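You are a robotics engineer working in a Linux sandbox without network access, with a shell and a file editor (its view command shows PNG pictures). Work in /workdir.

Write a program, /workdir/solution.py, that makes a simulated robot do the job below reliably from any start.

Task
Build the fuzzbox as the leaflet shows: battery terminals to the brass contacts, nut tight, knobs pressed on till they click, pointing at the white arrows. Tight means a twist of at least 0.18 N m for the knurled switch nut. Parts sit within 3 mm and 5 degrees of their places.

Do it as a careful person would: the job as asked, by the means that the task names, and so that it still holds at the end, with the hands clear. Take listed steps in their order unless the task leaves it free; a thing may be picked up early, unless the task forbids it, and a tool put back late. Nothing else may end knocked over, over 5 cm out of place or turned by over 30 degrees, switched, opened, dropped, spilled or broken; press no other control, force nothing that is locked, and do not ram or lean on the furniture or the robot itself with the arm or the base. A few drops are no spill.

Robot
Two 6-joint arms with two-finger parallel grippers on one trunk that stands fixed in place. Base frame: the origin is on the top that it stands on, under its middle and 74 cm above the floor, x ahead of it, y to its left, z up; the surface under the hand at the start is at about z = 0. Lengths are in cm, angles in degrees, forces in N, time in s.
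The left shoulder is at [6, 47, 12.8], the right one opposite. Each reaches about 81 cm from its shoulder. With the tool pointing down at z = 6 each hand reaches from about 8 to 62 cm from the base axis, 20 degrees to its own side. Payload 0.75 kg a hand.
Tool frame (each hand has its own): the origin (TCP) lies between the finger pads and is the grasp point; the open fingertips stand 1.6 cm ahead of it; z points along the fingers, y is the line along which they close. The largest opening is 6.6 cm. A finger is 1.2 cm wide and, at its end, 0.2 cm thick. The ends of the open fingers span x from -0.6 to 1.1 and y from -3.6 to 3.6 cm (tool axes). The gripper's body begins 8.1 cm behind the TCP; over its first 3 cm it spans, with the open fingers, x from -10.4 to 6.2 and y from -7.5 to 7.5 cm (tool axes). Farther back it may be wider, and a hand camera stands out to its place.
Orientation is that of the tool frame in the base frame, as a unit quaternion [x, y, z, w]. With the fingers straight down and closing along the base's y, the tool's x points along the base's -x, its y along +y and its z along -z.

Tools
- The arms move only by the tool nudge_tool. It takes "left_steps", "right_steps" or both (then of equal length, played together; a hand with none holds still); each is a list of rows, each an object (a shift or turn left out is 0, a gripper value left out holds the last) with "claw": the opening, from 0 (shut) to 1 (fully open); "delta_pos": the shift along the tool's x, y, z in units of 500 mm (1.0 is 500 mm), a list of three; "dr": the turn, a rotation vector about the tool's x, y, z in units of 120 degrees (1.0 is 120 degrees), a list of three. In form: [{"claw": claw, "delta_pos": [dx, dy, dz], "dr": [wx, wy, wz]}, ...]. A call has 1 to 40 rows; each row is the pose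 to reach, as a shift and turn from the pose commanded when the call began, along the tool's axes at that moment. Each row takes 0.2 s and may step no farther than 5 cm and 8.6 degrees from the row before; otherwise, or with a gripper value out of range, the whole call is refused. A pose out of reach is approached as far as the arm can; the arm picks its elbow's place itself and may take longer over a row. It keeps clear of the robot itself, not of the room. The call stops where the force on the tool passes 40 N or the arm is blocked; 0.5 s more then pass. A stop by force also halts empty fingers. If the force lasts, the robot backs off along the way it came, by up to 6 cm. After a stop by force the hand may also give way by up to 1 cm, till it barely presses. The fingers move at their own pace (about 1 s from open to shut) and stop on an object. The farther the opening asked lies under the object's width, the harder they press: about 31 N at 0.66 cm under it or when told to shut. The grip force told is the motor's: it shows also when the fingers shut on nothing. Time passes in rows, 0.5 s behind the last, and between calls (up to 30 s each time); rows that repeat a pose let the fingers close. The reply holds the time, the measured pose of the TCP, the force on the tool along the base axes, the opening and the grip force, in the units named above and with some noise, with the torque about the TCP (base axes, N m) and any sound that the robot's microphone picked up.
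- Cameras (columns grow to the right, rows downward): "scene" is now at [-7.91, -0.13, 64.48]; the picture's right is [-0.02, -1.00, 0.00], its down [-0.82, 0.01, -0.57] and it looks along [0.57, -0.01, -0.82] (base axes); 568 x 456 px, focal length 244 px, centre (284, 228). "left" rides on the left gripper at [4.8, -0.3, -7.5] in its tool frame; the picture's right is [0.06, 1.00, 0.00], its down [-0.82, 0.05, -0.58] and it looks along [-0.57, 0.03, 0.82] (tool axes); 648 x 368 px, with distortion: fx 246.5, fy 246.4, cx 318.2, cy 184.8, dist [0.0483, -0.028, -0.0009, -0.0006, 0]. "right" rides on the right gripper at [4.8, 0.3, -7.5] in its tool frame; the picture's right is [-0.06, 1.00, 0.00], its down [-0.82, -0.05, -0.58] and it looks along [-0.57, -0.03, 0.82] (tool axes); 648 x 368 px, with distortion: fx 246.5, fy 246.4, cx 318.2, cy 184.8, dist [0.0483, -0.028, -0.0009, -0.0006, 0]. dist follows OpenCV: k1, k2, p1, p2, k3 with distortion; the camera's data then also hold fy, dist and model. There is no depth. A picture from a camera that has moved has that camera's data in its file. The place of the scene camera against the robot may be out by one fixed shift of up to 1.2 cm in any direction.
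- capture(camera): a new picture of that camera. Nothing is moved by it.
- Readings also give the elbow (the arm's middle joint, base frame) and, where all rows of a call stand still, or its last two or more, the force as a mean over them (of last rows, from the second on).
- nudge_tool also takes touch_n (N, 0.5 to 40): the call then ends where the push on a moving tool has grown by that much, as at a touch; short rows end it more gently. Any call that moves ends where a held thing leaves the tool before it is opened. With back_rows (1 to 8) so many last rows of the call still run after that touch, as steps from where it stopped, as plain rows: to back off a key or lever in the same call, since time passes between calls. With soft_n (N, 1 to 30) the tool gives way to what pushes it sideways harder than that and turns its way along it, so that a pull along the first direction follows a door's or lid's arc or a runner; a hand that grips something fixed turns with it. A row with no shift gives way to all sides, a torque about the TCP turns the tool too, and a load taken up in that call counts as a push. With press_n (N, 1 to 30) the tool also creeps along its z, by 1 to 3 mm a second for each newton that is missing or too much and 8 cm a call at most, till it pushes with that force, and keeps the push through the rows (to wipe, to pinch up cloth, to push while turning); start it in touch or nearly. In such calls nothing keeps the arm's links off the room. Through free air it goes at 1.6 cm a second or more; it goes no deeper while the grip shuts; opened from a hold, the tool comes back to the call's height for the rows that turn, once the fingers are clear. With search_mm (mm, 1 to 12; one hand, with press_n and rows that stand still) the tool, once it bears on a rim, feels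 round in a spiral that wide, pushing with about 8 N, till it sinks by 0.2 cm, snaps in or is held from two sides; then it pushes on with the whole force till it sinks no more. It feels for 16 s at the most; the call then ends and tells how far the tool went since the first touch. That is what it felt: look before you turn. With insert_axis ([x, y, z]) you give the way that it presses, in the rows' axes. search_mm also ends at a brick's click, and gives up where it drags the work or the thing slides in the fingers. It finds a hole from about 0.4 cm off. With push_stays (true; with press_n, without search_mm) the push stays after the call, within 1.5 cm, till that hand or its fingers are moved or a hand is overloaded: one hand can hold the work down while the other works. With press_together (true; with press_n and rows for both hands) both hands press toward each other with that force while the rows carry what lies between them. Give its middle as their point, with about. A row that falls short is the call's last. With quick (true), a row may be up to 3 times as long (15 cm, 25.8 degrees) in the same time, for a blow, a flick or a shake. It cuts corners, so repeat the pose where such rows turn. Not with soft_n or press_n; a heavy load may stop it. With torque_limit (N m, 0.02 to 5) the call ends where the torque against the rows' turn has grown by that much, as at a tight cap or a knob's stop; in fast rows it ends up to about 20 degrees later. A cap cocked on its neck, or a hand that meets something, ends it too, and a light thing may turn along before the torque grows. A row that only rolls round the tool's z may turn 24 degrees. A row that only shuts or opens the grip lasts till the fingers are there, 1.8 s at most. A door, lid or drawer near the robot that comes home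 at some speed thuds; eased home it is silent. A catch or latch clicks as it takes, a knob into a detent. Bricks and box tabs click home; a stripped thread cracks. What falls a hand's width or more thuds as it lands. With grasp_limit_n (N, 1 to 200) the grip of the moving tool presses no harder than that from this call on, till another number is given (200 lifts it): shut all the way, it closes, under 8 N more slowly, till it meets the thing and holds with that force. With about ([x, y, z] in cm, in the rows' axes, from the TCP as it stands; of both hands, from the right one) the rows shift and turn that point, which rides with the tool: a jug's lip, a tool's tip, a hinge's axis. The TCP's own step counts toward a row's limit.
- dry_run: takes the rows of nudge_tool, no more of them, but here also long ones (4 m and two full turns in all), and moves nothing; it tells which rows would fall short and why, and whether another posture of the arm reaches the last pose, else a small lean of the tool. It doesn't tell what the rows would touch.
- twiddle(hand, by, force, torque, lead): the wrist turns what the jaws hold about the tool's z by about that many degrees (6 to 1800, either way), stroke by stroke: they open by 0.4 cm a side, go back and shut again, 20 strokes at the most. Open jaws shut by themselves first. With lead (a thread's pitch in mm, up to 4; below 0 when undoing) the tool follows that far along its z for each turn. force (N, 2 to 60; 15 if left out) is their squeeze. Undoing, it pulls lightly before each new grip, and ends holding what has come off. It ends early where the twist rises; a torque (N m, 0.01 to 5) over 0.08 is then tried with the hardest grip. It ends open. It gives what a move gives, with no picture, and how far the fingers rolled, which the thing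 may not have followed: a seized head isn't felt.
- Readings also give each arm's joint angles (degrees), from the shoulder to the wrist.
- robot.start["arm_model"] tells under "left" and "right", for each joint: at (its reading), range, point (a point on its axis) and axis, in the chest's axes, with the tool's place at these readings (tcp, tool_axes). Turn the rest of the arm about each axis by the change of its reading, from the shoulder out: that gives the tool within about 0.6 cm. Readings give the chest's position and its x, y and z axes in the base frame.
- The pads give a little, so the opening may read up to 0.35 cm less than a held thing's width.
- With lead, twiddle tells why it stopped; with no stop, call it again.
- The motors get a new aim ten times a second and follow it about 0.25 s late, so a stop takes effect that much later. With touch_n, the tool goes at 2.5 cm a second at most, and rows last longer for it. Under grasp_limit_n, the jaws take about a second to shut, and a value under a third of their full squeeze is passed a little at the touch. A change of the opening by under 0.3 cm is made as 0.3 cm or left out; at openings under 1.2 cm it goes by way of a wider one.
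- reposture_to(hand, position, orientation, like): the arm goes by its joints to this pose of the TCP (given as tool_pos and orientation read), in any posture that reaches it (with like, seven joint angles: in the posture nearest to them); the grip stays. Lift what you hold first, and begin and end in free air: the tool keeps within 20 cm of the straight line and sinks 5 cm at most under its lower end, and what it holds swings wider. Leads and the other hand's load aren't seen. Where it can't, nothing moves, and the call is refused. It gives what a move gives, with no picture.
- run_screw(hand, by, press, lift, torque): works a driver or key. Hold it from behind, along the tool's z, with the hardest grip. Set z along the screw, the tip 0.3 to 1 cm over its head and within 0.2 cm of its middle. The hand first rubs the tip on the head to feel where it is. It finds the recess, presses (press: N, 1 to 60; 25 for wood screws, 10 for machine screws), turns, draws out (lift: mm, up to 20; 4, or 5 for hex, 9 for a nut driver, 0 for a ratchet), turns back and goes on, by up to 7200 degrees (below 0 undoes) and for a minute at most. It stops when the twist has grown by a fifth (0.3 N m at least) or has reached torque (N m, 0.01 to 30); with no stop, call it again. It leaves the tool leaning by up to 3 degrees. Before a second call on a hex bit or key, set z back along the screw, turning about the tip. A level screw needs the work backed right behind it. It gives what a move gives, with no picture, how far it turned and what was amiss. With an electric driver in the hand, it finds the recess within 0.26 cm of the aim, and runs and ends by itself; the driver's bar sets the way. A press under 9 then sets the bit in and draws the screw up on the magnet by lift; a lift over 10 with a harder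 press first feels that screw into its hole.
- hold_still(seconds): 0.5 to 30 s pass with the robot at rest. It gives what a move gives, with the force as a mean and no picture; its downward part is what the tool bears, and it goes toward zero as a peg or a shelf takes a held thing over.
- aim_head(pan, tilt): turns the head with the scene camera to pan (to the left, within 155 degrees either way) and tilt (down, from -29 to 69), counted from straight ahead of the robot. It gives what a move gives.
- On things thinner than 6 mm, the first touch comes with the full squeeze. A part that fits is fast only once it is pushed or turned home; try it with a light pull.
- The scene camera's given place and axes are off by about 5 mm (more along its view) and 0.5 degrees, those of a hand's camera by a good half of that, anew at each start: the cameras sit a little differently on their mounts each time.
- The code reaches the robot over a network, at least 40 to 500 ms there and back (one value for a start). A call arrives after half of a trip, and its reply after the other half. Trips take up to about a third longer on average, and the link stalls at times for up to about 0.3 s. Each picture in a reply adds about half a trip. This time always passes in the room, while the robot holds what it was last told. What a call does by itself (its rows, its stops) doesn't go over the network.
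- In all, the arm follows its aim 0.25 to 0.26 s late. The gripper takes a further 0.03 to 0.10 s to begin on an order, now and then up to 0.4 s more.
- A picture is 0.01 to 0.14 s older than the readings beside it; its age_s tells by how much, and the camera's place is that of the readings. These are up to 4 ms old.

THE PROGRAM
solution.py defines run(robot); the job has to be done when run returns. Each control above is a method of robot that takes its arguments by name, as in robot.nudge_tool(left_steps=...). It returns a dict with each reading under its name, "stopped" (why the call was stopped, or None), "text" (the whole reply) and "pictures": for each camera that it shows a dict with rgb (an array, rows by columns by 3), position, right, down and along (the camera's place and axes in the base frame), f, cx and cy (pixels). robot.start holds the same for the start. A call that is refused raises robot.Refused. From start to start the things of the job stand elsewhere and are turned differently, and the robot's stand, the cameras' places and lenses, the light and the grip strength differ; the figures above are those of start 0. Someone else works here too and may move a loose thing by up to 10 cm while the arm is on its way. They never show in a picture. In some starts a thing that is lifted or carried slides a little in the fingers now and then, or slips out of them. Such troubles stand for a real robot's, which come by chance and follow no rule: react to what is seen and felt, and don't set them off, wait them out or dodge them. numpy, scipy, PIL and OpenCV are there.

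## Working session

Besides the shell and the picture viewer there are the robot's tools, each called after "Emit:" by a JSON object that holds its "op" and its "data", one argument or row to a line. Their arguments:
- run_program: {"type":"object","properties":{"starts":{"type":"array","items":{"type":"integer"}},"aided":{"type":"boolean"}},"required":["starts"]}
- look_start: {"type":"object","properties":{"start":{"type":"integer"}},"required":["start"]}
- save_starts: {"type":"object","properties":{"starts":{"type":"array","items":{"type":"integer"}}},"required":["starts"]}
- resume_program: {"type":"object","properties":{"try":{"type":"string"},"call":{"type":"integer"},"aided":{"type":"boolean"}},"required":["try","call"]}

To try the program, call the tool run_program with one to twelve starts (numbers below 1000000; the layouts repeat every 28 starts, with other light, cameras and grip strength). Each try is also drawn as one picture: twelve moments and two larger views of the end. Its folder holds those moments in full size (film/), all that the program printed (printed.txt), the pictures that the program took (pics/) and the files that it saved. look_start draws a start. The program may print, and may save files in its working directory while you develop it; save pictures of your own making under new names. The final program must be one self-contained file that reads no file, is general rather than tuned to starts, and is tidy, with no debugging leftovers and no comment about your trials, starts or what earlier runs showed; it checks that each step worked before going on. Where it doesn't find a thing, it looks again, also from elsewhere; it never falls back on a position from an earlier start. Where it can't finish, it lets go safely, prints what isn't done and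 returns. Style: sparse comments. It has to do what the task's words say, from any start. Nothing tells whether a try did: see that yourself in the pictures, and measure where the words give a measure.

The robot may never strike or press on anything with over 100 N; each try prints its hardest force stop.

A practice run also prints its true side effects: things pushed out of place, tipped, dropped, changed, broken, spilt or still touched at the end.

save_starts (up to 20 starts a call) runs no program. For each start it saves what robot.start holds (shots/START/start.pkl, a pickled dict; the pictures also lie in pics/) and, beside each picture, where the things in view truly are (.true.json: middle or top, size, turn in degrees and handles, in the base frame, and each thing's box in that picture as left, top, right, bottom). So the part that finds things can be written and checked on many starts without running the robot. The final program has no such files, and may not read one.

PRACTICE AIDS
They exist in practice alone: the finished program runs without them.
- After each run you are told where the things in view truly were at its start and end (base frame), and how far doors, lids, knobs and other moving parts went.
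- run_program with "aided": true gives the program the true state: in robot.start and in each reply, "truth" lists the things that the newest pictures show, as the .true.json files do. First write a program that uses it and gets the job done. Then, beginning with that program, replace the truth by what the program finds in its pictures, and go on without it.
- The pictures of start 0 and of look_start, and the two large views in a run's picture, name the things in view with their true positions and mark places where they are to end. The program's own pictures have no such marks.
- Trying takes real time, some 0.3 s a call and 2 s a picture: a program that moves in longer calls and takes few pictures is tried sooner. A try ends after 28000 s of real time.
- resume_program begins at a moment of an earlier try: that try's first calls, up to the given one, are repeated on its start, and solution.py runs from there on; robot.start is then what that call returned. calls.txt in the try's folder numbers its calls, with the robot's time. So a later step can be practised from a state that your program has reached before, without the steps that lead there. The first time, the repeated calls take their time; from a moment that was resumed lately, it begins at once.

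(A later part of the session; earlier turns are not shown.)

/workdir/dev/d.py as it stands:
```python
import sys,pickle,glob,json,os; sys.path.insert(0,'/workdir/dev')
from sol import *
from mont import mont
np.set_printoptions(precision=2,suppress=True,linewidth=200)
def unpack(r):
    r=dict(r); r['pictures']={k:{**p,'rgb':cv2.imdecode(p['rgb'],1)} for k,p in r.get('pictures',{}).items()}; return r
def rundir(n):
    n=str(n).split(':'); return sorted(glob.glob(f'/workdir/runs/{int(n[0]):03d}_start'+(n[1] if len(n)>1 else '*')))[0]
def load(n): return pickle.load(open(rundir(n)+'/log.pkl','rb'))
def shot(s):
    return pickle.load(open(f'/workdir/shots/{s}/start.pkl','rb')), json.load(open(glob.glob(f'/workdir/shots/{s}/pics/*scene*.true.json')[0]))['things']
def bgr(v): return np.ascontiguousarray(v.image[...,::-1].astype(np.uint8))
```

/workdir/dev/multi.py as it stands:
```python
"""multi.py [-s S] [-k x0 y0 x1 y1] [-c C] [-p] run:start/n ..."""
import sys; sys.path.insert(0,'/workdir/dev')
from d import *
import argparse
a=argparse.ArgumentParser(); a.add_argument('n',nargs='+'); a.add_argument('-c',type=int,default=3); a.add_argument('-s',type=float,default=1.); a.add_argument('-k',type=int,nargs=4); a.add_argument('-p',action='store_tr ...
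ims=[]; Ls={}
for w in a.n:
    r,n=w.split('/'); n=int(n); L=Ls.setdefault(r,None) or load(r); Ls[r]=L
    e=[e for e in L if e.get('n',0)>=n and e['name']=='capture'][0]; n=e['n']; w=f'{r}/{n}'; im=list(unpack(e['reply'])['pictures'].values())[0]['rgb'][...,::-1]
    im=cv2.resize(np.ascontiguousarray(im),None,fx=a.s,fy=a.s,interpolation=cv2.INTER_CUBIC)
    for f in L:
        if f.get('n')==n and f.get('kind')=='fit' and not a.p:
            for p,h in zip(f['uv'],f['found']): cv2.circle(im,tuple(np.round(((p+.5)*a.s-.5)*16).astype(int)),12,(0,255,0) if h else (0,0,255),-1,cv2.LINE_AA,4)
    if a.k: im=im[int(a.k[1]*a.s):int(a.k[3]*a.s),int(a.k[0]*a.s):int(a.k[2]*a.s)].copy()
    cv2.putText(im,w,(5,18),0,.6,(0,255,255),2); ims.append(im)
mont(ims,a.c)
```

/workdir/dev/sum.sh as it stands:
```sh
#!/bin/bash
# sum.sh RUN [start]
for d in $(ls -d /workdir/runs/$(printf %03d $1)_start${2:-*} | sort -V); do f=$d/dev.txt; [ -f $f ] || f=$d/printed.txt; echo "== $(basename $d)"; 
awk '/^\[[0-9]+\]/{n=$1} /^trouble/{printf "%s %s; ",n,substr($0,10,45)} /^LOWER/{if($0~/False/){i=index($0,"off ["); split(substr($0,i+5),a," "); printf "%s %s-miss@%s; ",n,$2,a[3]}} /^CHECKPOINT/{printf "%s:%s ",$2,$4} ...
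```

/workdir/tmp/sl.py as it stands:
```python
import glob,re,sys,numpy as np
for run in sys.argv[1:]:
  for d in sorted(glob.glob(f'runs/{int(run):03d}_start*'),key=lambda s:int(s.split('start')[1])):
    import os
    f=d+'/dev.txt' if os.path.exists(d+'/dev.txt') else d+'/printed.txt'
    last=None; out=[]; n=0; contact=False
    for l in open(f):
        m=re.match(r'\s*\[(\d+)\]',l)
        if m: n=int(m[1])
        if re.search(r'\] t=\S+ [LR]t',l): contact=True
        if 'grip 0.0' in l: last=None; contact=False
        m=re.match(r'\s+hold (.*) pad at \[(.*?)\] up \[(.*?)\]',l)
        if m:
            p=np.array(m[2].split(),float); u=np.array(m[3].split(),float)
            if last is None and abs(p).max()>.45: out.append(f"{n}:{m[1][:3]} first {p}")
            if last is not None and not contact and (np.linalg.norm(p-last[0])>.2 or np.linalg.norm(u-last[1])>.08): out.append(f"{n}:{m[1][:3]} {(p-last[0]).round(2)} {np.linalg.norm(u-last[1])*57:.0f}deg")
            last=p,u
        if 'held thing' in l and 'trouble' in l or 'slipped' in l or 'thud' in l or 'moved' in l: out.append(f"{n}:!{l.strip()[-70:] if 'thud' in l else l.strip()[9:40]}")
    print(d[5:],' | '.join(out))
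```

Emit:
{"op": "run_program", "data": {
  "starts": [22,23,25,28,29,30,33,35,36,38,40,44]
}}

```text
start 22: the program ran to its end; ended at 510 s after 348 calls; force stops 0; side effects: none; picture: runs/029_start22/film.png
truly, at the start (base frame, cm): yellow pedal battery middle [39.7, 29.5, 2.0], turned 72.0 degrees; fuzz circuit board middle [26.5, -17.0, 3.6], turned -90.0 degrees; orange pedal cover middle [29.1, 31.4, 2.8], turned 99.0 degrees; knurled switch nut middle [36.8, 20.0, 1.7], turned 88.0 degrees; black pedal knob middle [37.5, -2.0, 2.0], turned -65.0 degrees; black pedal knob middle [42.8, -7.8, 2.0], turned -158.0 degrees; black pedal knob middle [41.5, -12.5, 2.0], turned -64.0 degrees; pedal base middle [27.5, 4.0, 4.1], turned -90.0 degrees; pedal parts board middle [34.0, 4.0, 1.1], turned -90.0 degrees; fuzzbox leaflet middle [59.5, -0.4, 13.3], turned -89.0 degrees; teal t-shirt middle [59.2, -34.8, 4.4], its own corners (two of the hem, then the upper outer ends) [[49.8, -35.6, 0.3], [60.2, -32.9, 0.2], [51.1, -47.6, 1.2], [52.3, -28.8, 0.1]], the middle of its top edge [70.2, -38.0, 0.5], 12% lying open
truly, at the end (base frame, cm): orange pedal cover middle [26.8, 3.8, 3.4], turned -96.0 degrees; knurled switch nut middle [26.2, -1.8, 5.7], turned -20.0 degrees; black pedal knob middle [27.3, 9.3, 6.1], turned -97.0 degrees; black pedal knob middle [27.0, 5.9, 6.1], turned -95.0 degrees; black pedal knob middle [26.6, 2.6, 6.1], turned -95.0 degrees; teal t-shirt middle [59.2, -34.8, 4.4], its own corners (two of the hem, then the upper outer ends) [[49.8, -35.6, 0.3], [60.2, -32.9, 0.2], [51.1, -47.6, 1.2], [52.3, -28.8, 0.1]], the middle of its top edge [70.2, -38.0, 0.5], 12% lying open; pedal base middle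 [26.8, 3.8, 4.1], turned -96.0 degrees; pedal parts board middle [34.0, 4.0, 1.1], turned -90.0 degrees

start 23: the program ran to its end; ended at 611 s after 363 calls; force stops 0; side effects: none; picture: runs/029_start23/film.png
truly, at the start (base frame, cm): yellow pedal battery middle [43.4, 16.4, 2.0], turned 99.0 degrees; fuzz circuit board middle [26.5, -17.0, 3.6], turned -90.0 degrees; orange pedal cover middle [33.8, 31.9, 2.8], turned -121.0 degrees; knurled switch nut middle [38.5, 10.0, 1.7], turned -90.0 degrees; black pedal knob middle [37.5, -2.0, 2.0], turned -65.0 degrees; black pedal knob middle [36.5, -7.0, 2.0], turned 68.0 degrees; black pedal knob middle [39.8, -17.6, 2.0], turned -12.0 degrees; pedal base middle [27.5, 4.0, 4.1], turned -90.0 degrees; pedal parts board middle [34.0, 4.0, 1.1], turned -90.0 degrees; fuzzbox leaflet middle [59.6, 7.6, 13.3], turned -92.0 degrees
truly, at the end (base frame, cm): fuzz circuit board middle [26.9, 5.9, 5.0], turned -95.0 degrees; orange pedal cover middle [26.7, 3.9, 3.4], turned -96.0 degrees; knurled switch nut middle [26.2, -1.6, 5.7], turned -176.0 degrees; black pedal knob middle [27.3, 9.6, 6.1], turned -95.0 degrees; black pedal knob middle [27.0, 6.2, 6.1], turned -96.0 degrees; black pedal knob middle [26.6, 2.8, 6.1], turned -95.0 degrees; teal t-shirt middle [59.2, -34.8, 4.4], its own corners (two of the hem, then the upper outer ends) [[49.8, -35.6, 0.3], [60.2, -32.9, 0.2], [51.1, -47.6, 1.2], [52.3, -28.8, 0.1]], the middle of its top edge [70.2, -38.0, 0.5], 12% lying open; pedal base middle [26.7, 4.0, 4.1], turned -96.0 degrees; pedal parts board middle [34.0, 4.0, 1.1], turned -90.0 degrees; fuzzbox leaflet middle [59.6, 7.6, 13.3], turned -92.0 degrees

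start 25: the program ran to its end; ended at 548 s after 370 calls; force stops 0; side effects: none; picture: runs/029_start25/film.png
truly, at the start (base frame, cm): yellow pedal battery middle [36.6, 14.5, 2.0], turned 11.0 degrees; fuzz circuit board middle [26.5, -17.0, 3.6], turned -90.0 degrees; orange pedal cover middle [34.9, 26.7, 2.8], turned 2.0 degrees; knurled switch nut middle [38.5, 10.0, 1.7], turned -90.0 degrees; black pedal knob middle [35.7, -4.5, 2.0], turned 164.0 degrees; black pedal knob middle [41.0, -7.3, 2.0], turned 56.0 degrees; black pedal knob middle [42.6, -12.2, 2.0], turned 56.0 degrees; pedal base middle [27.5, 4.0, 4.1], turned -90.0 degrees; pedal parts board middle [34.0, 4.0, 1.1], turned -90.0 degrees; fuzzbox leaflet middle [60.7, 1.5, 13.3], turned -90.0 degrees; teal t-shirt middle [59.2, -34.8, 4.4], its own corners (two of the hem, then the upper outer ends) [[49.8, -35.6, 0.3], [60.2, -32.9, 0.2], [51.1, -47.6, 1.2], [52.3, -28.8, 0.1]], the middle of its top edge [70.2, -38.0, 0.5], 12% lying open
truly, at the end (base frame, cm): orange pedal cover middle [27.4, 4.0, 3.4], turned -91.0 degrees; knurled switch nut middle [27.3, -1.6, 5.7], turned -165.0 degrees; black pedal knob middle [27.5, 9.6, 6.1], turned -90.0 degrees; black pedal knob middle [27.4, 6.2, 6.1], turned -90.0 degrees; black pedal knob middle [27.3, 2.8, 6.1], turned -90.0 degrees; teal t-shirt middle [59.2, -34.8, 4.4], its own corners (two of the hem, then the upper outer ends) [[49.8, -35.6, 0.3], [60.2, -32.9, 0.2], [51.1, -47.6, 1.2], [52.3, -28.8, 0.1]], the middle of its top edge [70.2, -38.0, 0.5], 12% lying open; pedal base middle [27.4, 4.0, 4.1], turned -91.0 degrees; pedal parts board middle [34.0, 4.0, 1.1], turned -90.0 degrees
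the circuit board sits badly in the

start 28: the program ran to its end; ended at 544 s after 345 calls; force stops 0; side effects: none; picture: runs/029_start28/film.png
truly, at the start (base frame, cm): yellow pedal battery middle [43.2, 20.1, 2.0], turned 105.0 degrees; fuzz circuit board middle [26.5, -17.0, 3.6], turned -90.0 degrees; orange pedal cover middle [16.6, 15.5, 2.4], turned -64.0 degrees; knurled switch nut middle [36.3, 12.4, 1.7], turned -55.0 degrees; black pedal knob middle [37.5, -2.0, 2.0], turned -65.0 degrees; black pedal knob middle [34.6, -7.4, 2.0], turned 103.0 degrees; black pedal knob middle [41.5, -15.0, 2.0], turned -137.0 degrees; pedal base middle [27.5, 4.0, 4.1], turned -90.0 degrees; pedal parts board middle [34.0, 4.0, 1.1], turned -90.0 degrees; fuzzbox leaflet middle [59.8, -1.9, 13.3], turned -90.0 degrees; teal t-shirt middle [59.2, -34.8, 4.4], its own corners (two of the hem, then the upper outer ends) [[49.8, -35.6, 0.3], [60.2, -32.9, 0.2], [51.1, -47.6, 1.2], [52.3, -28.8, 0.1]], the middle of its top edge [70.2, -38.0, 0.5], 12% lying open
truly, at the end (base frame, cm): fuzz circuit board middle [27.1, 5.6, 5.0], turned -94.0 degrees; orange pedal cover middle [27.0, 3.7, 3.4], turned -95.0 degrees; knurled switch nut middle [26.5, -1.8, 5.7], turned -134.0 degrees; black pedal knob middle [27.3, 9.3, 6.1], turned -95.0 degrees; black pedal knob middle [27.1, 5.9, 6.1], turned -94.0 degrees; black pedal knob middle [26.8, 2.5, 6.1], turned -93.0 degrees; teal t-shirt middle [59.2, -34.8, 4.4], its own corners (two of the hem, then the upper outer ends) [[49.8, -35.6, 0.3], [60.2, -32.9, 0.2], [51.1, -47.6, 1.2], [52.3, -28.8, 0.1]], the middle of its top edge [70.2, -38.0, 0.5], 12% lying open; pedal base middle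 [26.9, 3.8, 4.1], turned -95.0 degrees; pedal parts board middle [34.0, 4.0, 1.1], turned -90.0 degrees
the battery is not where it was

start 29: the program ran to its end; ended at 538 s after 323 calls; force stops 0; side effects: none; picture: runs/029_start29/film.png
truly, at the start (base frame, cm): yellow pedal battery middle [39.9, 26.5, 2.0], turned -142.0 degrees; fuzz circuit board middle [26.5, -17.0, 3.6], turned -90.0 degrees; orange pedal cover middle [18.7, 16.2, 2.7], turned 180.0 degrees; knurled switch nut middle [35.6, 12.8, 1.7], turned 75.0 degrees; black pedal knob middle [42.5, -5.5, 2.0], turned -44.0 degrees; black pedal knob middle [37.5, -7.8, 2.0], turned -105.0 degrees; black pedal knob middle [39.3, -15.6, 2.0], turned -121.0 degrees; pedal base middle [27.5, 4.0, 4.1], turned -90.0 degrees; pedal parts board middle [34.0, 4.0, 1.1], turned -90.0 degrees; fuzzbox leaflet middle [60.3, 7.3, 13.3], turned -90.0 degrees; teal t-shirt middle [59.2, -34.8, 4.4], its own corners (two of the hem, then the upper outer ends) [[49.8, -35.6, 0.3], [60.2, -32.9, 0.2], [51.1, -47.6, 1.2], [52.3, -28.8, 0.1]], the middle of its top edge [70.2, -38.0, 0.5], 12% lying open
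truly, at the end (base frame, cm): fuzz circuit board middle [27.2, 5.7, 5.0], turned -92.0 degrees; orange pedal cover middle [27.2, 3.8, 3.4], turned -93.0 degrees; knurled switch nut middle [26.9, -1.8, 5.7], turned -28.0 degrees; black pedal knob middle [27.4, 9.4, 6.1], turned -93.0 degrees; black pedal knob middle [27.3, 6.0, 6.1], turned -93.0 degrees; black pedal knob middle [27.1, 2.6, 6.1], turned -94.0 degrees; teal t-shirt middle [59.2, -34.8, 4.4], its own corners (two of the hem, then the upper outer ends) [[49.8, -35.6, 0.3], [60.2, -32.9, 0.2], [51.1, -47.6, 1.2], [52.3, -28.8, 0.1]], the middle of its top edge [70.2, -38.0, 0.5], 12% lying open; pedal base middle [27.2, 3.8, 4.1], turned -93.0 degrees; pedal parts board middle [34.0, 4.0, 1.1], turned -90.0 degrees; fuzzbox leaflet middle [60.3, 7.3, 13.3], turned -90.0 degrees

start 30: the program ran to its end; ended at 493 s after 323 calls; force stops 0; side effects: none; picture: runs/029_start30/film.png
truly, at the start (base frame, cm): yellow pedal battery middle [37.3, 16.5, 2.0], turned 153.0 degrees; fuzz circuit board middle [26.5, -17.0, 3.6], turned -90.0 degrees; orange pedal cover middle [38.5, 28.7, 2.8], turned -20.0 degrees; knurled switch nut middle [43.3, 13.2, 1.7], turned -92.0 degrees; black pedal knob middle [35.2, -2.0, 2.0], turned -49.0 degrees; black pedal knob middle [40.2, -6.1, 2.0], turned -24.0 degrees; black pedal knob middle [43.5, -12.2, 2.0], turned 140.0 degrees; pedal base middle [27.5, 4.0, 4.1], turned -90.0 degrees; pedal parts board middle [34.0, 4.0, 1.1], turned -90.0 degrees; fuzzbox leaflet middle [59.2, 1.8, 13.3], turned -91.0 degrees; teal t-shirt middle [59.2, -34.8, 4.4], its own corners (two of the hem, then the upper outer ends) [[49.8, -35.6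, 0.3], [60.2, -32.9, 0.2], [51.1, -47.6, 1.2], [52.3, -28.8, 0.1]], the middle of its top edge [70.2, -38.0, 0.5], 12% lying open
truly, at the end (base frame, cm): fuzz circuit board middle [27.2, 5.7, 5.0], turned -93.0 degrees; orange pedal cover middle [27.1, 3.8, 3.4], turned -94.0 degrees; knurled switch nut middle [26.7, -1.8, 5.7], turned -45.0 degrees; black pedal knob middle [27.4, 9.4, 6.1], turned -95.0 degrees; black pedal knob middle [27.2, 6.0, 6.1], turned -94.0 degrees; black pedal knob middle [27.0, 2.6, 6.1], turned -94.0 degrees; teal t-shirt middle [59.2, -34.8, 4.4], its own corners (two of the hem, then the upper outer ends) [[49.8, -35.6, 0.3], [60.2, -32.9, 0.2], [51.1, -47.6, 1.2], [52.3, -28.8, 0.1]], the middle of its top edge [70.2, -38.0, 0.5], 12% lying open; pedal base middle [27.0, 3.8, 4.1], turned -94.0 degrees; pedal parts board middle [34.0, 4.0, 1.1], turned -90.0 degrees
the cover is not where it was

start 33: the program ran to its end; ended at 506 s after 349 calls; force stops 0; side effects: none; picture: runs/029_start33/film.png
truly, at the start (base frame, cm): yellow pedal battery middle [42.9, 26.2, 2.0], turned -51.0 degrees; fuzz circuit board middle [26.5, -17.0, 3.6], turned -90.0 degrees; orange pedal cover middle [28.6, 27.3, 2.8], turned -73.0 degrees; knurled switch nut middle [38.6, 12.2, 1.7], turned 146.0 degrees; black pedal knob middle [37.7, -4.0, 2.0], turned -99.0 degrees; black pedal knob middle [40.7, -8.5, 2.0], turned 178.0 degrees; black pedal knob middle [42.9, -17.9, 2.0], turned 84.0 degrees; pedal base middle [27.5, 4.0, 4.1], turned -90.0 degrees; pedal parts board middle [34.0, 4.0, 1.1], turned -90.0 degrees; fuzzbox leaflet middle [59.9, 3.5, 13.3], turned -91.0 degrees; teal t-shirt middle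 [59.2, -34.8, 4.4], its own corners (two of the hem, then the upper outer ends) [[49.8, -35.6, 0.3], [60.2, -32.9, 0.2], [51.1, -47.6, 1.2], [52.3, -28.8, 0.1]], the middle of its top edge [70.2, -38.0, 0.5], 12% lying open
truly, at the end (base frame, cm): orange pedal cover middle [27.2, 3.9, 3.4], turned -93.0 degrees; knurled switch nut middle [26.8, -1.8, 5.7], turned 78.0 degrees; black pedal knob middle [27.5, 9.5, 6.1], turned -95.0 degrees; black pedal knob middle [27.3, 6.1, 6.1], turned -96.0 degrees; black pedal knob middle [27.0, 2.7, 6.1], turned -93.0 degrees; pedal base middle [27.1, 3.8, 4.1], turned -93.0 degrees; teal t-shirt middle [59.2, -34.8, 4.4], its own corners (two of the hem, then the upper outer ends) [[49.8, -35.6, 0.3], [60.2, -32.9, 0.2], [51.1, -47.6, 1.2], [52.3, -28.8, 0.1]], the middle of its top edge [70.2, -38.0, 0.5], 12% lying open; pedal parts board middle [34.0, 4.0, 1.1], turned -90.0 degrees

start 35: the program ran to its end; ended at 590 s after 388 calls; force stops 0; side effects: none; picture: runs/029_start35/film.png
truly, at the start (base frame, cm): yellow pedal battery middle [34.8, 22.0, 2.0], turned 152.0 degrees; fuzz circuit board middle [26.5, -17.0, 3.6], turned -90.0 degrees; orange pedal cover middle [37.3, 30.9, 2.8], turned 165.0 degrees; knurled switch nut middle [37.2, 13.6, 1.7], turned -78.0 degrees; black pedal knob middle [43.2, -5.3, 2.0], turned 102.0 degrees; black pedal knob middle [42.7, -12.2, 2.0], turned 61.0 degrees; black pedal knob middle [35.1, -16.5, 2.0], turned 116.0 degrees; pedal base middle [27.5, 4.0, 4.1], turned -90.0 degrees; pedal parts board middle [34.0, 4.0, 1.1], turned -90.0 degrees; fuzzbox leaflet middle [59.8, 5.5, 13.3], turned -90.0 degrees; teal t-shirt middle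 [59.2, -34.8, 4.4], its own corners (two of the hem, then the upper outer ends) [[49.8, -35.6, 0.3], [60.2, -32.9, 0.2], [51.1, -47.6, 1.2], [52.3, -28.8, 0.1]], the middle of its top edge [70.2, -38.0, 0.5], 12% lying open
truly, at the end (base frame, cm): orange pedal cover middle [27.1, 4.0, 3.4], turned -94.0 degrees; knurled switch nut middle [26.7, -1.6, 5.7], turned -155.0 degrees; black pedal knob middle [27.5, 9.6, 6.1], turned -93.0 degrees; black pedal knob middle [27.2, 6.2, 6.1], turned -94.0 degrees; black pedal knob middle [27.0, 2.8, 6.1], turned -94.0 degrees; teal t-shirt middle [59.2, -34.8, 4.4], its own corners (two of the hem, then the upper outer ends) [[49.8, -35.6, 0.3], [60.2, -32.9, 0.2], [51.1, -47.6, 1.2], [52.3, -28.8, 0.1]], the middle of its top edge [70.2, -38.0, 0.5], 12% lying open; pedal base middle [27.1, 3.9, 4.1], turned -94.0 degrees; pedal parts board middle [34.0, 4.0, 1.1], turned -90.0 degrees

start 36: the program ran to its end; ended at 576 s after 328 calls; force stops 0; side effects: none; picture: runs/029_start36/film.png
truly, at the start (base frame, cm): yellow pedal battery middle [37.7, 28.4, 2.0], turned 34.0 degrees; fuzz circuit board middle [26.5, -17.0, 3.6], turned -90.0 degrees; orange pedal cover middle [27.3, 18.5, 2.8], turned 172.0 degrees; knurled switch nut middle [42.1, 11.7, 1.7], turned 25.0 degrees; black pedal knob middle [40.1, -3.9, 2.0], turned -25.0 degrees; black pedal knob middle [37.5, -7.8, 2.0], turned -105.0 degrees; black pedal knob middle [41.5, -13.9, 2.0], turned -71.0 degrees; pedal base middle [27.5, 4.0, 4.1], turned -90.0 degrees; pedal parts board middle [34.0, 4.0, 1.1], turned -90.0 degrees; fuzzbox leaflet middle [59.0, 1.8, 13.3], turned -90.0 degrees
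truly, at the end (base frame, cm): fuzz circuit board middle [27.4, 5.9, 5.0], turned -92.0 degrees; orange pedal cover middle [27.3, 4.0, 3.4], turned -92.0 degrees; knurled switch nut middle [27.1, -1.6, 5.7], turned -3.0 degrees; black pedal knob middle [27.5, 9.6, 6.1], turned -93.0 degrees; black pedal knob middle [27.4, 6.2, 6.1], turned -92.0 degrees; black pedal knob middle [27.2, 2.8, 6.1], turned -92.0 degrees; teal t-shirt middle [59.2, -34.7, 4.4], its own corners (two of the hem, then the upper outer ends) [[49.8, -35.5, 0.3], [60.2, -32.9, 0.2], [51.1, -47.6, 1.2], [52.3, -28.8, 0.1]], the middle of its top edge [70.2, -37.9, 0.5], 12% lying open; pedal base middle [27.3, 4.0, 4.1], turned -92.0 degrees; pedal parts board middle [34.0, 4.0, 1.1], turned -90.0 degrees

start 38: the program ran to its end; ended at 575 s after 372 calls; force stops 0; side effects: none; picture: runs/029_start38/film.png
truly, at the start (base frame, cm): yellow pedal battery middle [42.1, 14.5, 2.0], turned -114.0 degrees; fuzz circuit board middle [26.5, -17.0, 3.6], turned -90.0 degrees; orange pedal cover middle [22.2, 19.1, 2.8], turned -5.0 degrees; knurled switch nut middle [35.3, 11.8, 1.7], turned -167.0 degrees; black pedal knob middle [39.3, -3.3, 2.0], turned 112.0 degrees; black pedal knob middle [43.2, -5.3, 2.0], turned 175.0 degrees; black pedal knob middle [42.3, -15.9, 2.0], turned 78.0 degrees; pedal base middle [27.5, 4.0, 4.1], turned -90.0 degrees; pedal parts board middle [34.0, 4.0, 1.1], turned -90.0 degrees; fuzzbox leaflet middle [59.6, 0.8, 13.3], turned -93.0 degrees; teal t-shirt middle [59.2, -34.8, 4.4], its own corners (two of the hem, then the upper outer ends) [[49.8, -35.6, 0.3], [60.2, -32.9, 0.2], [51.1, -47.6, 1.2], [52.3, -28.8,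 0.1]], the middle of its top edge [70.2, -38.0, 0.5], 12% lying open
truly, at the end (base frame, cm): orange pedal cover middle [27.0, 3.8, 3.4], turned -94.0 degrees; knurled switch nut middle [26.6, -1.8, 5.7], turned 92.0 degrees; black pedal knob middle [27.3, 9.4, 6.1], turned -94.0 degrees; black pedal knob middle [27.1, 6.0, 6.1], turned -94.0 degrees; black pedal knob middle [26.9, 2.6, 6.1], turned -92.0 degrees; teal t-shirt middle [59.2, -34.8, 4.4], its own corners (two of the hem, then the upper outer ends) [[49.8, -35.6, 0.3], [60.2, -32.9, 0.2], [51.1, -47.6, 1.2], [52.3, -28.8, 0.1]], the middle of its top edge [70.2, -38.0, 0.5], 12% lying open; pedal base middle [27.0, 3.8, 4.1], turned -94.0 degrees; pedal parts board middle [34.0, 4.0, 1.1], turned -90.0 degrees
the circuit board sits badly in the

start 40: the program ran to its end; ended at 499 s after 340 calls; force stops 0; side effects: none; picture: runs/029_start40/film.png
truly, at the start (base frame, cm): yellow pedal battery middle [41.5, 17.3, 2.0], turned 110.0 degrees; fuzz circuit board middle [26.5, -17.0, 3.6], turned -90.0 degrees; orange pedal cover middle [24.7, 19.1, 2.8], turned -169.0 degrees; knurled switch nut middle [38.5, 10.0, 1.7], turned -90.0 degrees; black pedal knob middle [40.9, -3.4, 2.0], turned 127.0 degrees; black pedal knob middle [38.8, -10.1, 2.0], turned 175.0 degrees; black pedal knob middle [40.3, -15.8, 2.0], turned -123.0 degrees; pedal base middle [27.5, 4.0, 4.1], turned -90.0 degrees; pedal parts board middle [34.0, 4.0, 1.1], turned -90.0 degrees; fuzzbox leaflet middle [59.3, 6.5, 13.3], turned -88.0 degrees; teal t-shirt middle [59.2, -34.8, 4.4], its own corners (two of the hem, then the upper outer ends) [[49.8, -35.6, 0.3], [60.2, -32.9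, 0.2], [51.1, -47.6, 1.2], [52.3, -28.8, 0.1]], the middle of its top edge [70.2, -38.0, 0.5], 12% lying open
truly, at the end (base frame, cm): fuzz circuit board middle [27.3, 5.8, 5.0], turned -93.0 degrees; orange pedal cover middle [27.1, 3.9, 3.4], turned -93.0 degrees; knurled switch nut middle [26.8, -1.7, 5.7], turned -161.0 degrees; black pedal knob middle [27.5, 9.5, 6.1], turned -94.0 degrees; black pedal knob middle [27.3, 6.1, 6.1], turned -92.0 degrees; black pedal knob middle [27.1, 2.7, 6.1], turned -92.0 degrees; teal t-shirt middle [59.2, -34.8, 4.4], its own corners (two of the hem, then the upper outer ends) [[49.8, -35.6, 0.3], [60.2, -32.9, 0.2], [51.1, -47.6, 1.2], [52.3, -28.8, 0.1]], the middle of its top edge [70.2, -38.0, 0.5], 12% lying open; pedal base middle [27.1, 3.9, 4.1], turned -93.0 degrees; pedal parts board middle [34.0, 4.0, 1.1], turned -90.0 degrees; fuzzbox leaflet middle [59.3, 6.5, 13.3], turned -88.0 degrees

start 44: the program ran to its end; ended at 509 s after 335 calls; force stops 0; side effects: none; picture: runs/029_start44/film.png
truly, at the start (base frame, cm): yellow pedal battery middle [39.7, 28.5, 2.0], turned -114.0 degrees; fuzz circuit board middle [26.5, -17.0, 3.6], turned -90.0 degrees; orange pedal cover middle [18.7, 14.0, 2.5], turned 88.0 degrees; knurled switch nut middle [42.7, 17.2, 1.7], turned 163.0 degrees; black pedal knob middle [37.5, -2.0, 2.0], turned -65.0 degrees; black pedal knob middle [37.5, -7.8, 2.0], turned -105.0 degrees; black pedal knob middle [39.9, -13.2, 2.0], turned 26.0 degrees; pedal base middle [27.5, 4.0, 4.1], turned -90.0 degrees; pedal parts board middle [34.0, 4.0, 1.1], turned -90.0 degrees; fuzzbox leaflet middle [59.4, 1.2, 13.3], turned -91.0 degrees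; teal t-shirt middle [59.2, -34.8, 4.4], its own corners (two of the hem, then the upper outer ends) [[49.8, -35.6, 0.3], [60.2, -32.9, 0.2], [51.1, -47.6, 1.2], [52.3, -28.8, 0.1]], the middle of its top edge [70.2, -38.0, 0.5], 12% lying open
truly, at the end (base frame, cm): fuzz circuit board middle [27.1, 5.7, 5.0], turned -93.0 degrees; orange pedal cover middle [27.1, 3.9, 3.4], turned -93.0 degrees; knurled switch nut middle [26.7, -1.8, 5.7], turned 122.0 degrees; black pedal knob middle [27.3, 9.4, 6.1], turned -94.0 degrees; black pedal knob middle [27.1, 6.0, 6.1], turned -93.0 degrees; black pedal knob middle [26.9, 2.6, 6.1], turned -94.0 degrees; teal t-shirt middle [59.2, -34.8, 4.4], its own corners (two of the hem, then the upper outer ends) [[49.8, -35.6, 0.3], [60.2, -32.9, 0.2], [51.1, -47.6, 1.2], [52.3, -28.8, 0.1]], the middle of its top edge [70.2, -38.0, 0.5], 12% lying open; pedal base middle [27.1, 3.8, 4.1], turned -93.0 degrees; pedal parts board middle [34.0, 4.0, 1.1], turned -90.0 degrees
the cover is not where it was
```

```bash
cd /workdir && dev/sum.sh 29 | cut -c1-900; python3 tmp/sl.py 29; ls runs/029_start22
```

```text
== 029_start22
a:25 bat:53 cir:78 cov:108 nut:135 turned 2237.9206907211433 twists [0, 0.23, 0.29, 0.29, 0.27, 0.29, 0.26, 0.33, 0.36]; nut height 0.32348918816451677; tight:220 MISS knob [ 0.01 -0.04  0.13 -0.01 -0.36 -1.64]; k0:250 MISS knob [ 0.03  0.02  0.06  0.99  0.88 -4.12]; k1:274 MISS knob [ 0.06  0.   -0.01 -0.36 -1.36  0.22]; k2:314 MISS knob [ 0.12 -0.07  0.24  0.66  0.82 -2.21]; MISS knob [ 0.06 -0.06  0.26  0.19  0.12 -3.57]; MISS knob [ 0.04 -0.03  0.1   0.14  0.16 -0.05]; MISS knob [ 0.14 -0.04  0.14  0.46 -0.43 -1.25]; MISS knob [ 0.12 -0.07  0.41  0.68  0.87  0.59]; 
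== 029_start23
a:25 bat:55 cir:85 [113] cover-miss@0.37; cov:131 nut:156 turned 2233.8376158817405 twists [0, 0.25, 0.25, 0.29, 0.28, 0.31, 0.32]; nut height 0.17499806417847097; tight:251 MISS knob [-0.01  0.06  0.25  0.17  0.51  1.27]; k0:283 MISS knob [-0.06  0.06  0.09  0.16  1.36 -0.6 ]; k1:318 MISS knob [-0.    0.08  0.15  0.36 -0.79  0.96]; k2:359 MISS knob [ 0.01 -0.02  0.24  0.45  0.29  0.36]; MISS knob [-0.07 -0.01  0.23  0.23  0.36  0.19]; MISS knob [-0.1   0.01  0.2   0.36 -0.1   0.78]; 
== 029_start25
a:25 bat:52 [62] the circuit board sits badly in the hand; cir:94 cov:123 nut:148 turned 2174.6444194330606 twists [0, 0.13, 0.11, 0.16, 0.19, 0.17, 0.2, 0.19, 0.2, 0.19, 0.1, 0.2, 0.19, 0.26, 0.27, 0.3]; turned 2177.4193416785797 twists [0, 0.35, 0.35]; nut height 0.19178734032224964; tight:251 MISS knob [ 0.15  0.01  0.1   2.31 -2.7   2.4 ]; k0:282 MISS knob [-0.13 -0.06  0.21  0.33 -0.04  1.02]; k1:319 MISS knob [-0.13  0.03  0.2   0.53  0.39  1.11]; k2:350 MISS knob [ 0.02 -0.07  0.15  1.01 -1.25  3.19]; MISS knob [-0.08 -0.11  0.3   0.66  0.04  1.54]; MISS knob [-0.13 -0.04  0.19  0.45  0.71  0.92]; MISS knob [ 0.1  -0.09  0.28  0.42 -0.1   0.9 ]; 
== 029_start28
a:25 [29] the battery is not where it was; bat:62 cir:89 cov:120 nut:148 turned 2203.9171311948467 twists [0, 0.27, 0.33, 0.31]; nut height 0.1603299683006041; tight:236 MISS knob [-0.02 -0.1   0.18 -0.11 -0.58 -0.7 ]; k0:268 MISS knob [ 0.13  0.01  0.21  1.26 -0.69  0.48]; k1:303 MISS knob [ 0.12  0.03  0.09  2.45 -1.41  2.21]; k2:340 MISS knob [ 0.1  -0.11  0.29  0.47  0.25 -0.58]; MISS knob [ 0.05 -0.1   0.37  0.43 -0.17  1.19]; MISS knob [-0.02 -0.03  0.18  1.36  0.59  1.49]; 
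== 029_start29
a:25 bat:51 cir:80 cov:108 nut:132 turned 2234.576395099622 twists [0, 0.18, 0.24, 0.17, 0.2, 0.21, 0.28, 0.29, 0.29, 0.34, 0.34]; nut height 0.14672464847782152; tight:219 MISS knob [ 0.09 -0.09  0.2  -0.38 -1.01 -0.96]; k0:252 MISS knob [ 0.14 -0.03  0.19  0.35 -0.83  0.52]; k1:285 MISS knob [ 0.09  0.07  0.19  1.71 -0.37 -0.52]; k2:319 MISS knob [ 0.09 -0.13  0.32  0.5  -0.08 -0.31]; MISS knob [ 0.02 -0.08  0.32  0.3  -0.13  0.24]; MISS knob [-0.05 -0.01  0.24  0.87  0.14 -1.03]; 
== 029_start30
a:25 bat:51 cir:79 [84] the cover is not where it was; cov:114 nut:139 turned 2207.373858860313 twists [0, 0.27, 0.28, 0.32, 0.3]; nut height 0.1413276853314569; tight:217 MISS knob [ 0.06  0.02 -0.   -0.21 -0.99 -0.92]; k0:252 MISS knob [ 0.11 -0.02  0.13  0.01 -0.44  0.68]; k1:285 MISS knob [-0.09  0.04  0.07  0.59  1.13  0.3 ]; k2:319 MISS knob [ 0.04 -0.05  0.14  0.13 -0.27 -0.68]; MISS knob [-0.01 -0.06  0.32  0.48  0.08  0.39]; MISS knob [-0.09  0.01  0.15  0.55  0.71  0.17]; 
== 029_start33
a:25 bat:50 cir:79 cov:107 nut:132 turned 2212.9059808206025 twists [0, 0.0, 0.21, 0.23, 0.31, 0.33]; nut height 0.18491605591869398; tight:216 MISS knob [ 0.02  0.01  0.01  0.39 -2.45 -1.08]; k0:253 MISS knob [ 0.15  0.01  0.15  1.45 -1.64  3.19]; k1:283 MISS knob [ 0.07 -0.    0.25  0.55 -0.43  0.99]; k2:313 MISS knob [ 0.03 -0.08  0.08  0.   -1.38 -1.5 ]; MISS knob [ 0.   -0.13  0.2   0.8  -0.56  2.57]; MISS knob [-0.06 -0.13  0.18  0.75  0.07  0.05]; MISS knob [ 0.01 -0.06  0.37  0.57  0.65 -2.84]; MISS knob [-0.07 -0.05  0.36  0.61 -0.51 -2.3 ]; 
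== 029_start35
a:25 bat:50 cir:79 cov:110 nut:135 turned 2221.5816259789162 twists [0, 0.18, 0.21, 0.19, 0.22, 0.28, 0.28, 0.28, 0.29, 0.35, 0.35]; nut height 0.148779685241061; tight:230 MISS knob [-0.09 -0.05  0.36  0.17 -0.41  0.82]; k0:266 MISS knob [-0.11 -0.03  0.23 -0.    0.15 -0.88]; k1:292 MISS knob [ 0.06  0.05  0.22  0.35 -0.31  2.17]; k2:324 MISS knob [ 0.03 -0.06  0.29  0.58  0.58 -3.07]; MISS knob [-0.06 -0.08  0.35  0.59 -0.03 -0.63]; MISS knob [-0.11 -0.05  0.25  0.28 -0.27  2.18]; MISS knob [ 0.04  0.04  0.15 -1.1   0.87 -0.23]; MISS knob [-0.07 -0.03  0.42  1.04 -0.13 -2.77]; MISS knob [-0.11 -0.01  0.17  0.76  1.24 -3.22]; MISS knob [-0.1  -0.04  0.37  0.85 -0.48 -0.09]; 
== 029_start36
a:25 bat:51 cir:80 cov:108 nut:132 turned 2191.816152806082 twists [0, 0.25, 0.19, 0.27, 0.25, 0.26, 0.33, 0.32]; nut height 0.26390641681795124; tight:213 MISS knob [ 0.01  0.02  0.09 -0.2  -1.54 -1.12]; k0:249 MISS knob [ 0.1   0.02  0.05 -0.17 -1.21 -0.55]; k1:286 MISS knob [ 0.06  0.02  0.03 -0.09 -1.53 -0.16]; k2:324 MISS knob [ 0.11  0.02  0.21  0.41 -0.49 -1.02]; MISS knob [ 0.06 -0.03  0.27  0.01 -0.22 -0.63]; MISS knob [ 0.   -0.03  0.17  0.03  0.08  0.69]; 
== 029_start38
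a:25 bat:51 [61] the circuit board sits badly in the hand; cir:96 cov:124 nut:149 turned 2259.7091011639195 twists [0, 0.24, 0.29, 0.24, 0.29, 0.24, 0.19, 0.17, 0.08, -0.07, 0.26, 0.35, 0.35]; nut height 0.23152688358222706; tight:243 MISS knob [ 0.11 -0.03  0.1  -0.32 -1.18 -0.28]; k0:279 MISS knob [-0.03  0.01  0.18  0.2   0.8  -1.84]; k1:315 MISS knob [ 0.15  0.03  0.26  0.67 -0.35  1.84]; k2:348 MISS knob [ 0.13 -0.08  0.27  0.41 -0.21 -0.74]; MISS knob [ 0.04 -0.09  0.35  0.34 -0.22 -3.8 ]; MISS knob [-0.01 -0.06  0.23  0.52 -0.07  1.84]; MISS knob [ 0.03 -0.1   0.4   0.36  0.85 -0.18]; 
== 029_start40
a:25 bat:54 cir:83 cov:113 nut:139 turned 2240.704931086097 twists [0, 0.21, 0.21, 0.21, 0.24, 0.28, 0.33, 0.29, 0.28, 0.35, 0.37]; nut height 0.24585033141093726; tight:235 MISS knob [ 0.09 -0.02 -0.01 -0.11 -0.76 -1.16]; k0:269 MISS knob [ 0.13  0.03  0.11  1.55 -0.54  1.46]; k1:300 MISS knob [ 0.09  0.16  0.12  0.99 -0.34  1.01]; k2:336 MISS knob [ 0.11  0.03  0.19  0.28  0.52 -0.93]; MISS knob [0.06 0.03 0.3  0.74 0.17 1.08]; MISS knob [-0.    0.08  0.19  0.68 -0.22  0.9 ]; 
== 029_start44
a:25 bat:51 cir:78 [88] the cover is not where it was; cov:117 nut:142 turned 2230.010380965049 twists [0, 0.25, 0.26, 0.24, 0.3, 0.27, 0.3, 0.3]; nut height 0.2850502716054404; tight:225 MISS knob [ 0.11 -0.08  0.04 -0.64 -1.09 -0.4 ]; k0:259 MISS knob [ 0.08 -0.05 -0.06 -0.71 -1.91  0.73]; k1:297 MISS knob [ 0.05 -0.02  0.06  0.11 -0.61 -0.3 ]; k2:331 MISS knob [ 0.1  -0.11  0.18  0.09  0.13 -0.03]; MISS knob [ 0.05 -0.1   0.2  -0.48 -0.12  1.01]; MISS knob [-0.   -0.06  0.11  0.42  0.4  -0.01]; 
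029_start22 264:kno [-0.08  0.07  0.18] 2deg
029_start23 100:cov [0.01 0.   0.52] 1deg
029_start25 
029_start28 
029_start29 
029_start30 
029_start33 
029_start35 38:bat [ 0.02 -0.02  0.2 ] 1deg | 66:cir [-0.01 -0.01  0.51] 1deg
029_start36 120:nut [-0.19 -0.07  0.28] 2deg
029_start38 
029_start40 
029_start44 
calls.txt
cp_a.pkl
cp_bat.pkl
cp_cir.pkl
cp_cov.pkl
cp_k0.pkl
cp_k1.pkl
cp_k2.pkl
cp_nut.pkl
cp_tight.pkl
dev.txt
film
film.png
log.pkl
pics
printed.txt
solution.py
```

View /workdir/runs/029_start33/film.png

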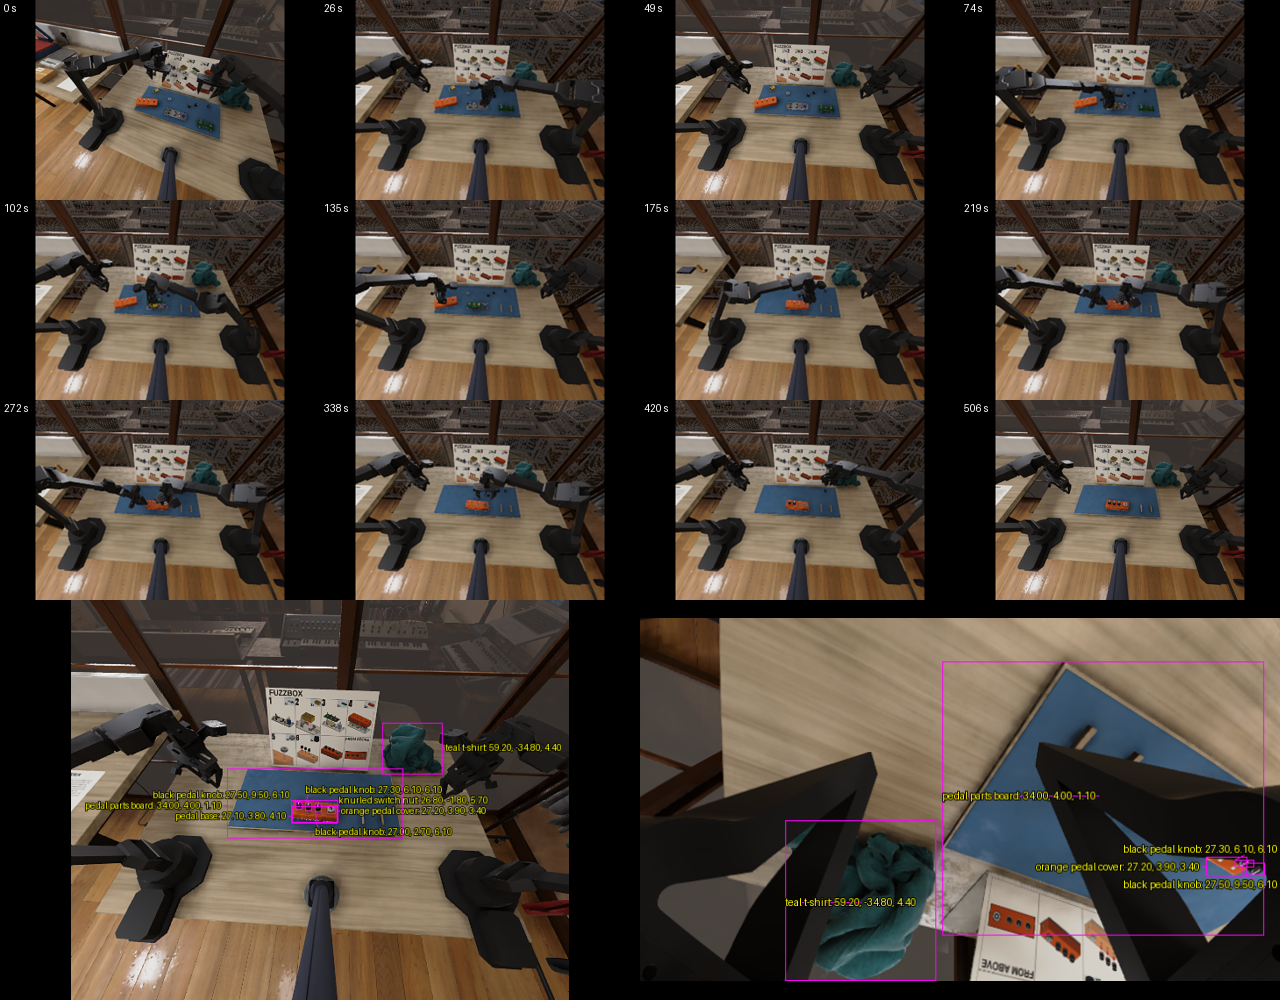

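```bash
cd /workdir && for s in 25 38; do echo == $s; awk '/^\[5[5-9]\]|^\[6[0-9]\]|^\[7[0-5]\]/{p=1} /^\[7[6-9]\]/{p=0} p' runs/029_start$s/dev.txt | cut -c1-190 | head -48; done; python3 dev/multi.py -c 2 29:25/60 29:25/62 29:38/59 29:38/61
```

```text
== 25
[56] t=97.6 R  [ 26.64 -16.79   6.54] y89 err [-0.1   0.01 -0.11] [ 0.3  0.1 -0. ] f [1.8 0.6 2.1] w 5.69   
  [57] right circuit board ok  n=305 sh=0.96 su=0.4 [ 0.02 -0.02 -0.01  0.02  0.07 -0.06]
[58] t=99.0 Rs [ 26.64 -16.81   4.14] y89 err [-0.09  0.03  0.06] [-0.1 -0.2 -0.1] f [0.1 1.1 2.1] w 5.69   
[59] t=100.1 Rs [ 26.64 -16.81   3.04] y89 err [-0.02 -0.02  0.19] [ 0.2 -0.2  0.4] f [1.1 1.2 2.6] w 5.69   
  [60] right circuit board ok  n=298 sh=0.89 su=0.8 [-0.02  0.04  0.02  0.16  0.12 -0.  ]
[61] R grip 0.0 -> 4.29 f [-0.2  1.6  0.4]  
[62] t=103.3 R  [ 26.55 -16.92   5.16] y90 err [-0.02 -0.06  0.24] [ 0.1 -0.  -0. ] f [-1.4 -1.7 -4.7] w 3.99   
  [63] right circuit board BAD n=62 sh=0.20 su=6.4 [ 0.03  0.29 -0.23 -3.95  0.23 -0.27]
  [63] right circuit board ok  n=270 sh=0.89 su=4.6 [-0.   -0.09 -2.25  0.04  0.25 -0.22]
trouble: the circuit board sits badly in the hand
[64] t=105.1 R  [ 26.72 -16.84   6.95] y90 err [ 0.01  0.08 -0.09] [-0.2 -0.   0.2] f [-1.3 -0.8 -4.6] w 0.45   
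[65] t=106.2 Rs [ 26.72 -16.84   6.05] y90 err [0.03 0.09 0.15] [0.1 0.1 0.4] f [ 0.2 -0.1  2.4] w 0.45   
[66] t=107.2 Rt [ 26.72 -16.84   5.45] y90 err [0.08 0.11 0.13] [0.1 0.1 0.3] f [2.1 1.6 3.8] w 0.45   
[67] R grip 5.7 -> 5.71 f [-0.5  0.9 -0.4]  
[68] t=109.8 R  [ 26.72 -16.8    8.56] y90 err [-0.01  0.01  0.05] [-0.   0.   0.2] f [-0.8 -0.1 -3.8] w 5.71   
[69] t=112.2 R  [ 27. -35.  20.] y30 err [-0.07  0.17  0.11] [ 0.3 -0.1  0. ] f [-0.5 -0.2 -4.4] w 5.71   
[71] t=115.4 R  [ 27.1 -20.3  14. ] y90 err [ 0.22 -0.03  0.03] [-0.2 -0.  -0.1] f [-1.8 -4.4 -2. ] w 5.71   
[72] R grip 6.6 -> 6.6 f [-2.2 -1.2 -2. ]  
  [73] right circuit board ok  n=241 sh=0.96 su=0.2 [-0.   -0.   -0.    0.03 -0.08 -0.01]
[74] t=122.2 R  [ 26.81 -16.69   6.55] y89 err [-0.07  0.24  0.03] [-0.1 -0.  -0.2] f [0.6 1.3 2.5] w 5.69   
  [75] right circuit board ok  n=299 sh=0.94 su=0.7 [ 0.04  0.02 -0.03 -0.05  0.05  0.05]
== 38
[55] t=96.2 R  [ 26.38 -16.44   6.54] y90 err [-0.01  0.02  0.01] [-0.  -0.1 -0.1] f [1.3 0.6 1.9] w 5.69   
  [56] right circuit board ok  n=299 sh=0.94 su=0.6 [-0.03 -0.    0.04  0.02  0.13  0.02]
[57] t=97.7 Rs [ 26.38 -16.43   4.14] y90 err [-0.02 -0.04  0.04] [ 0.  -0.2 -0.1] f [1.1 1.2 1.8] w 5.69   
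[58] t=98.8 Rs [ 26.38 -16.43   3.04] y90 err [ 0.05 -0.09  0.12] [ 0.3  0.2 -0.1] f [0.6 1.  2.3] w 5.69   
  [59] right circuit board ok  n=303 sh=0.90 su=1.2 [-0.   -0.   -0.01  0.22  0.16  0.11]
[60] R grip 0.0 -> 4.29 f [ 2.4  0.5 -0.3]  
[61] t=102.4 R  [ 26.4  -16.53   5.08] y90 err [-0.03  0.01  0.01] [0.  0.  0.2] f [-1.2 -1.4 -3.8] w 3.98   
  [62] right circuit board BAD n=42 sh=0.14 su=6.3 [ 0.11  0.35 -0.07 -1.26 -0.21 -1.09]
  [62] right circuit board ok  n=264 sh=0.90 su=4.0 [ 0.06 -0.01 -1.99 -0.06  0.21 -1.08]
trouble: the circuit board sits badly in the hand
[63] t=104.2 R  [ 26.37 -16.46   6.64] y91 err [-0.01 -0.03  0.03] [-0.1  0.1  0. ] f [ 0.9 -0.9 -5. ] w 0.7   
[64] t=105.3 Rs [ 26.37 -16.46   5.74] y91 err [-0.09  0.22 -0.11] [0.1 0.1 0.1] f [1.1 0.2 1.4] w 0.7   
[65] t=106.4 Rt [ 26.37 -16.46   5.14] y91 err [-0.01  0.17  0.04] [-0.1  0.1  0. ] f [0.5 2.  1.4] w 0.7   
[66] R grip 5.7 -> 5.75 f [-1.1 -3.  -0.8]  
[67] t=109.0 R  [ 26.38 -16.37   8.27] y91 err [0.14 0.22 0.1 ] [-0.  0. -0.] f [-0.6 -1.  -3.2] w 5.75   
[68] t=111.5 R  [ 27. -35.  20.] y30 err [-0.18 -0.05 -0.04] [-0.3 -0.3 -0. ] f [ 0.  -0.2 -4.1] w 5.75   
[70] t=114.8 R  [ 26.3 -19.9  14. ] y90 err [ 0.15  0.03 -0.07] [ 0.1 -0.2  0.2] f [-2.5 -4.3 -1. ] w 5.75   
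[71] R grip 6.6 -> 6.6 f [-0.8 -0.8 -1.6]  
  [72] right circuit board ok  n=233 sh=0.94 su=0.5 [-0.    0.   -0.04  0.15 -0.12 -0.  ]
[73] t=121.7 R  [ 26.41 -16.36   6.54] y90 err [-0.08  0.02  0.15] [-0.  -0.  -0.2] f [1.4 1.3 2.4] w 5.69   
  [74] right circuit board ok  n=292 sh=0.93 su=0.7 [-0.03 -0.   -0.   -0.05  0.16 -0.1 ]
[75] t=123.4 Rs [ 26.4  -16.36   4.14] y90 err [ 0.06 -0.08  0.01] [-0.  -0.1 -0.3] f [0.8 1.9 3.4] w 5.69   
```

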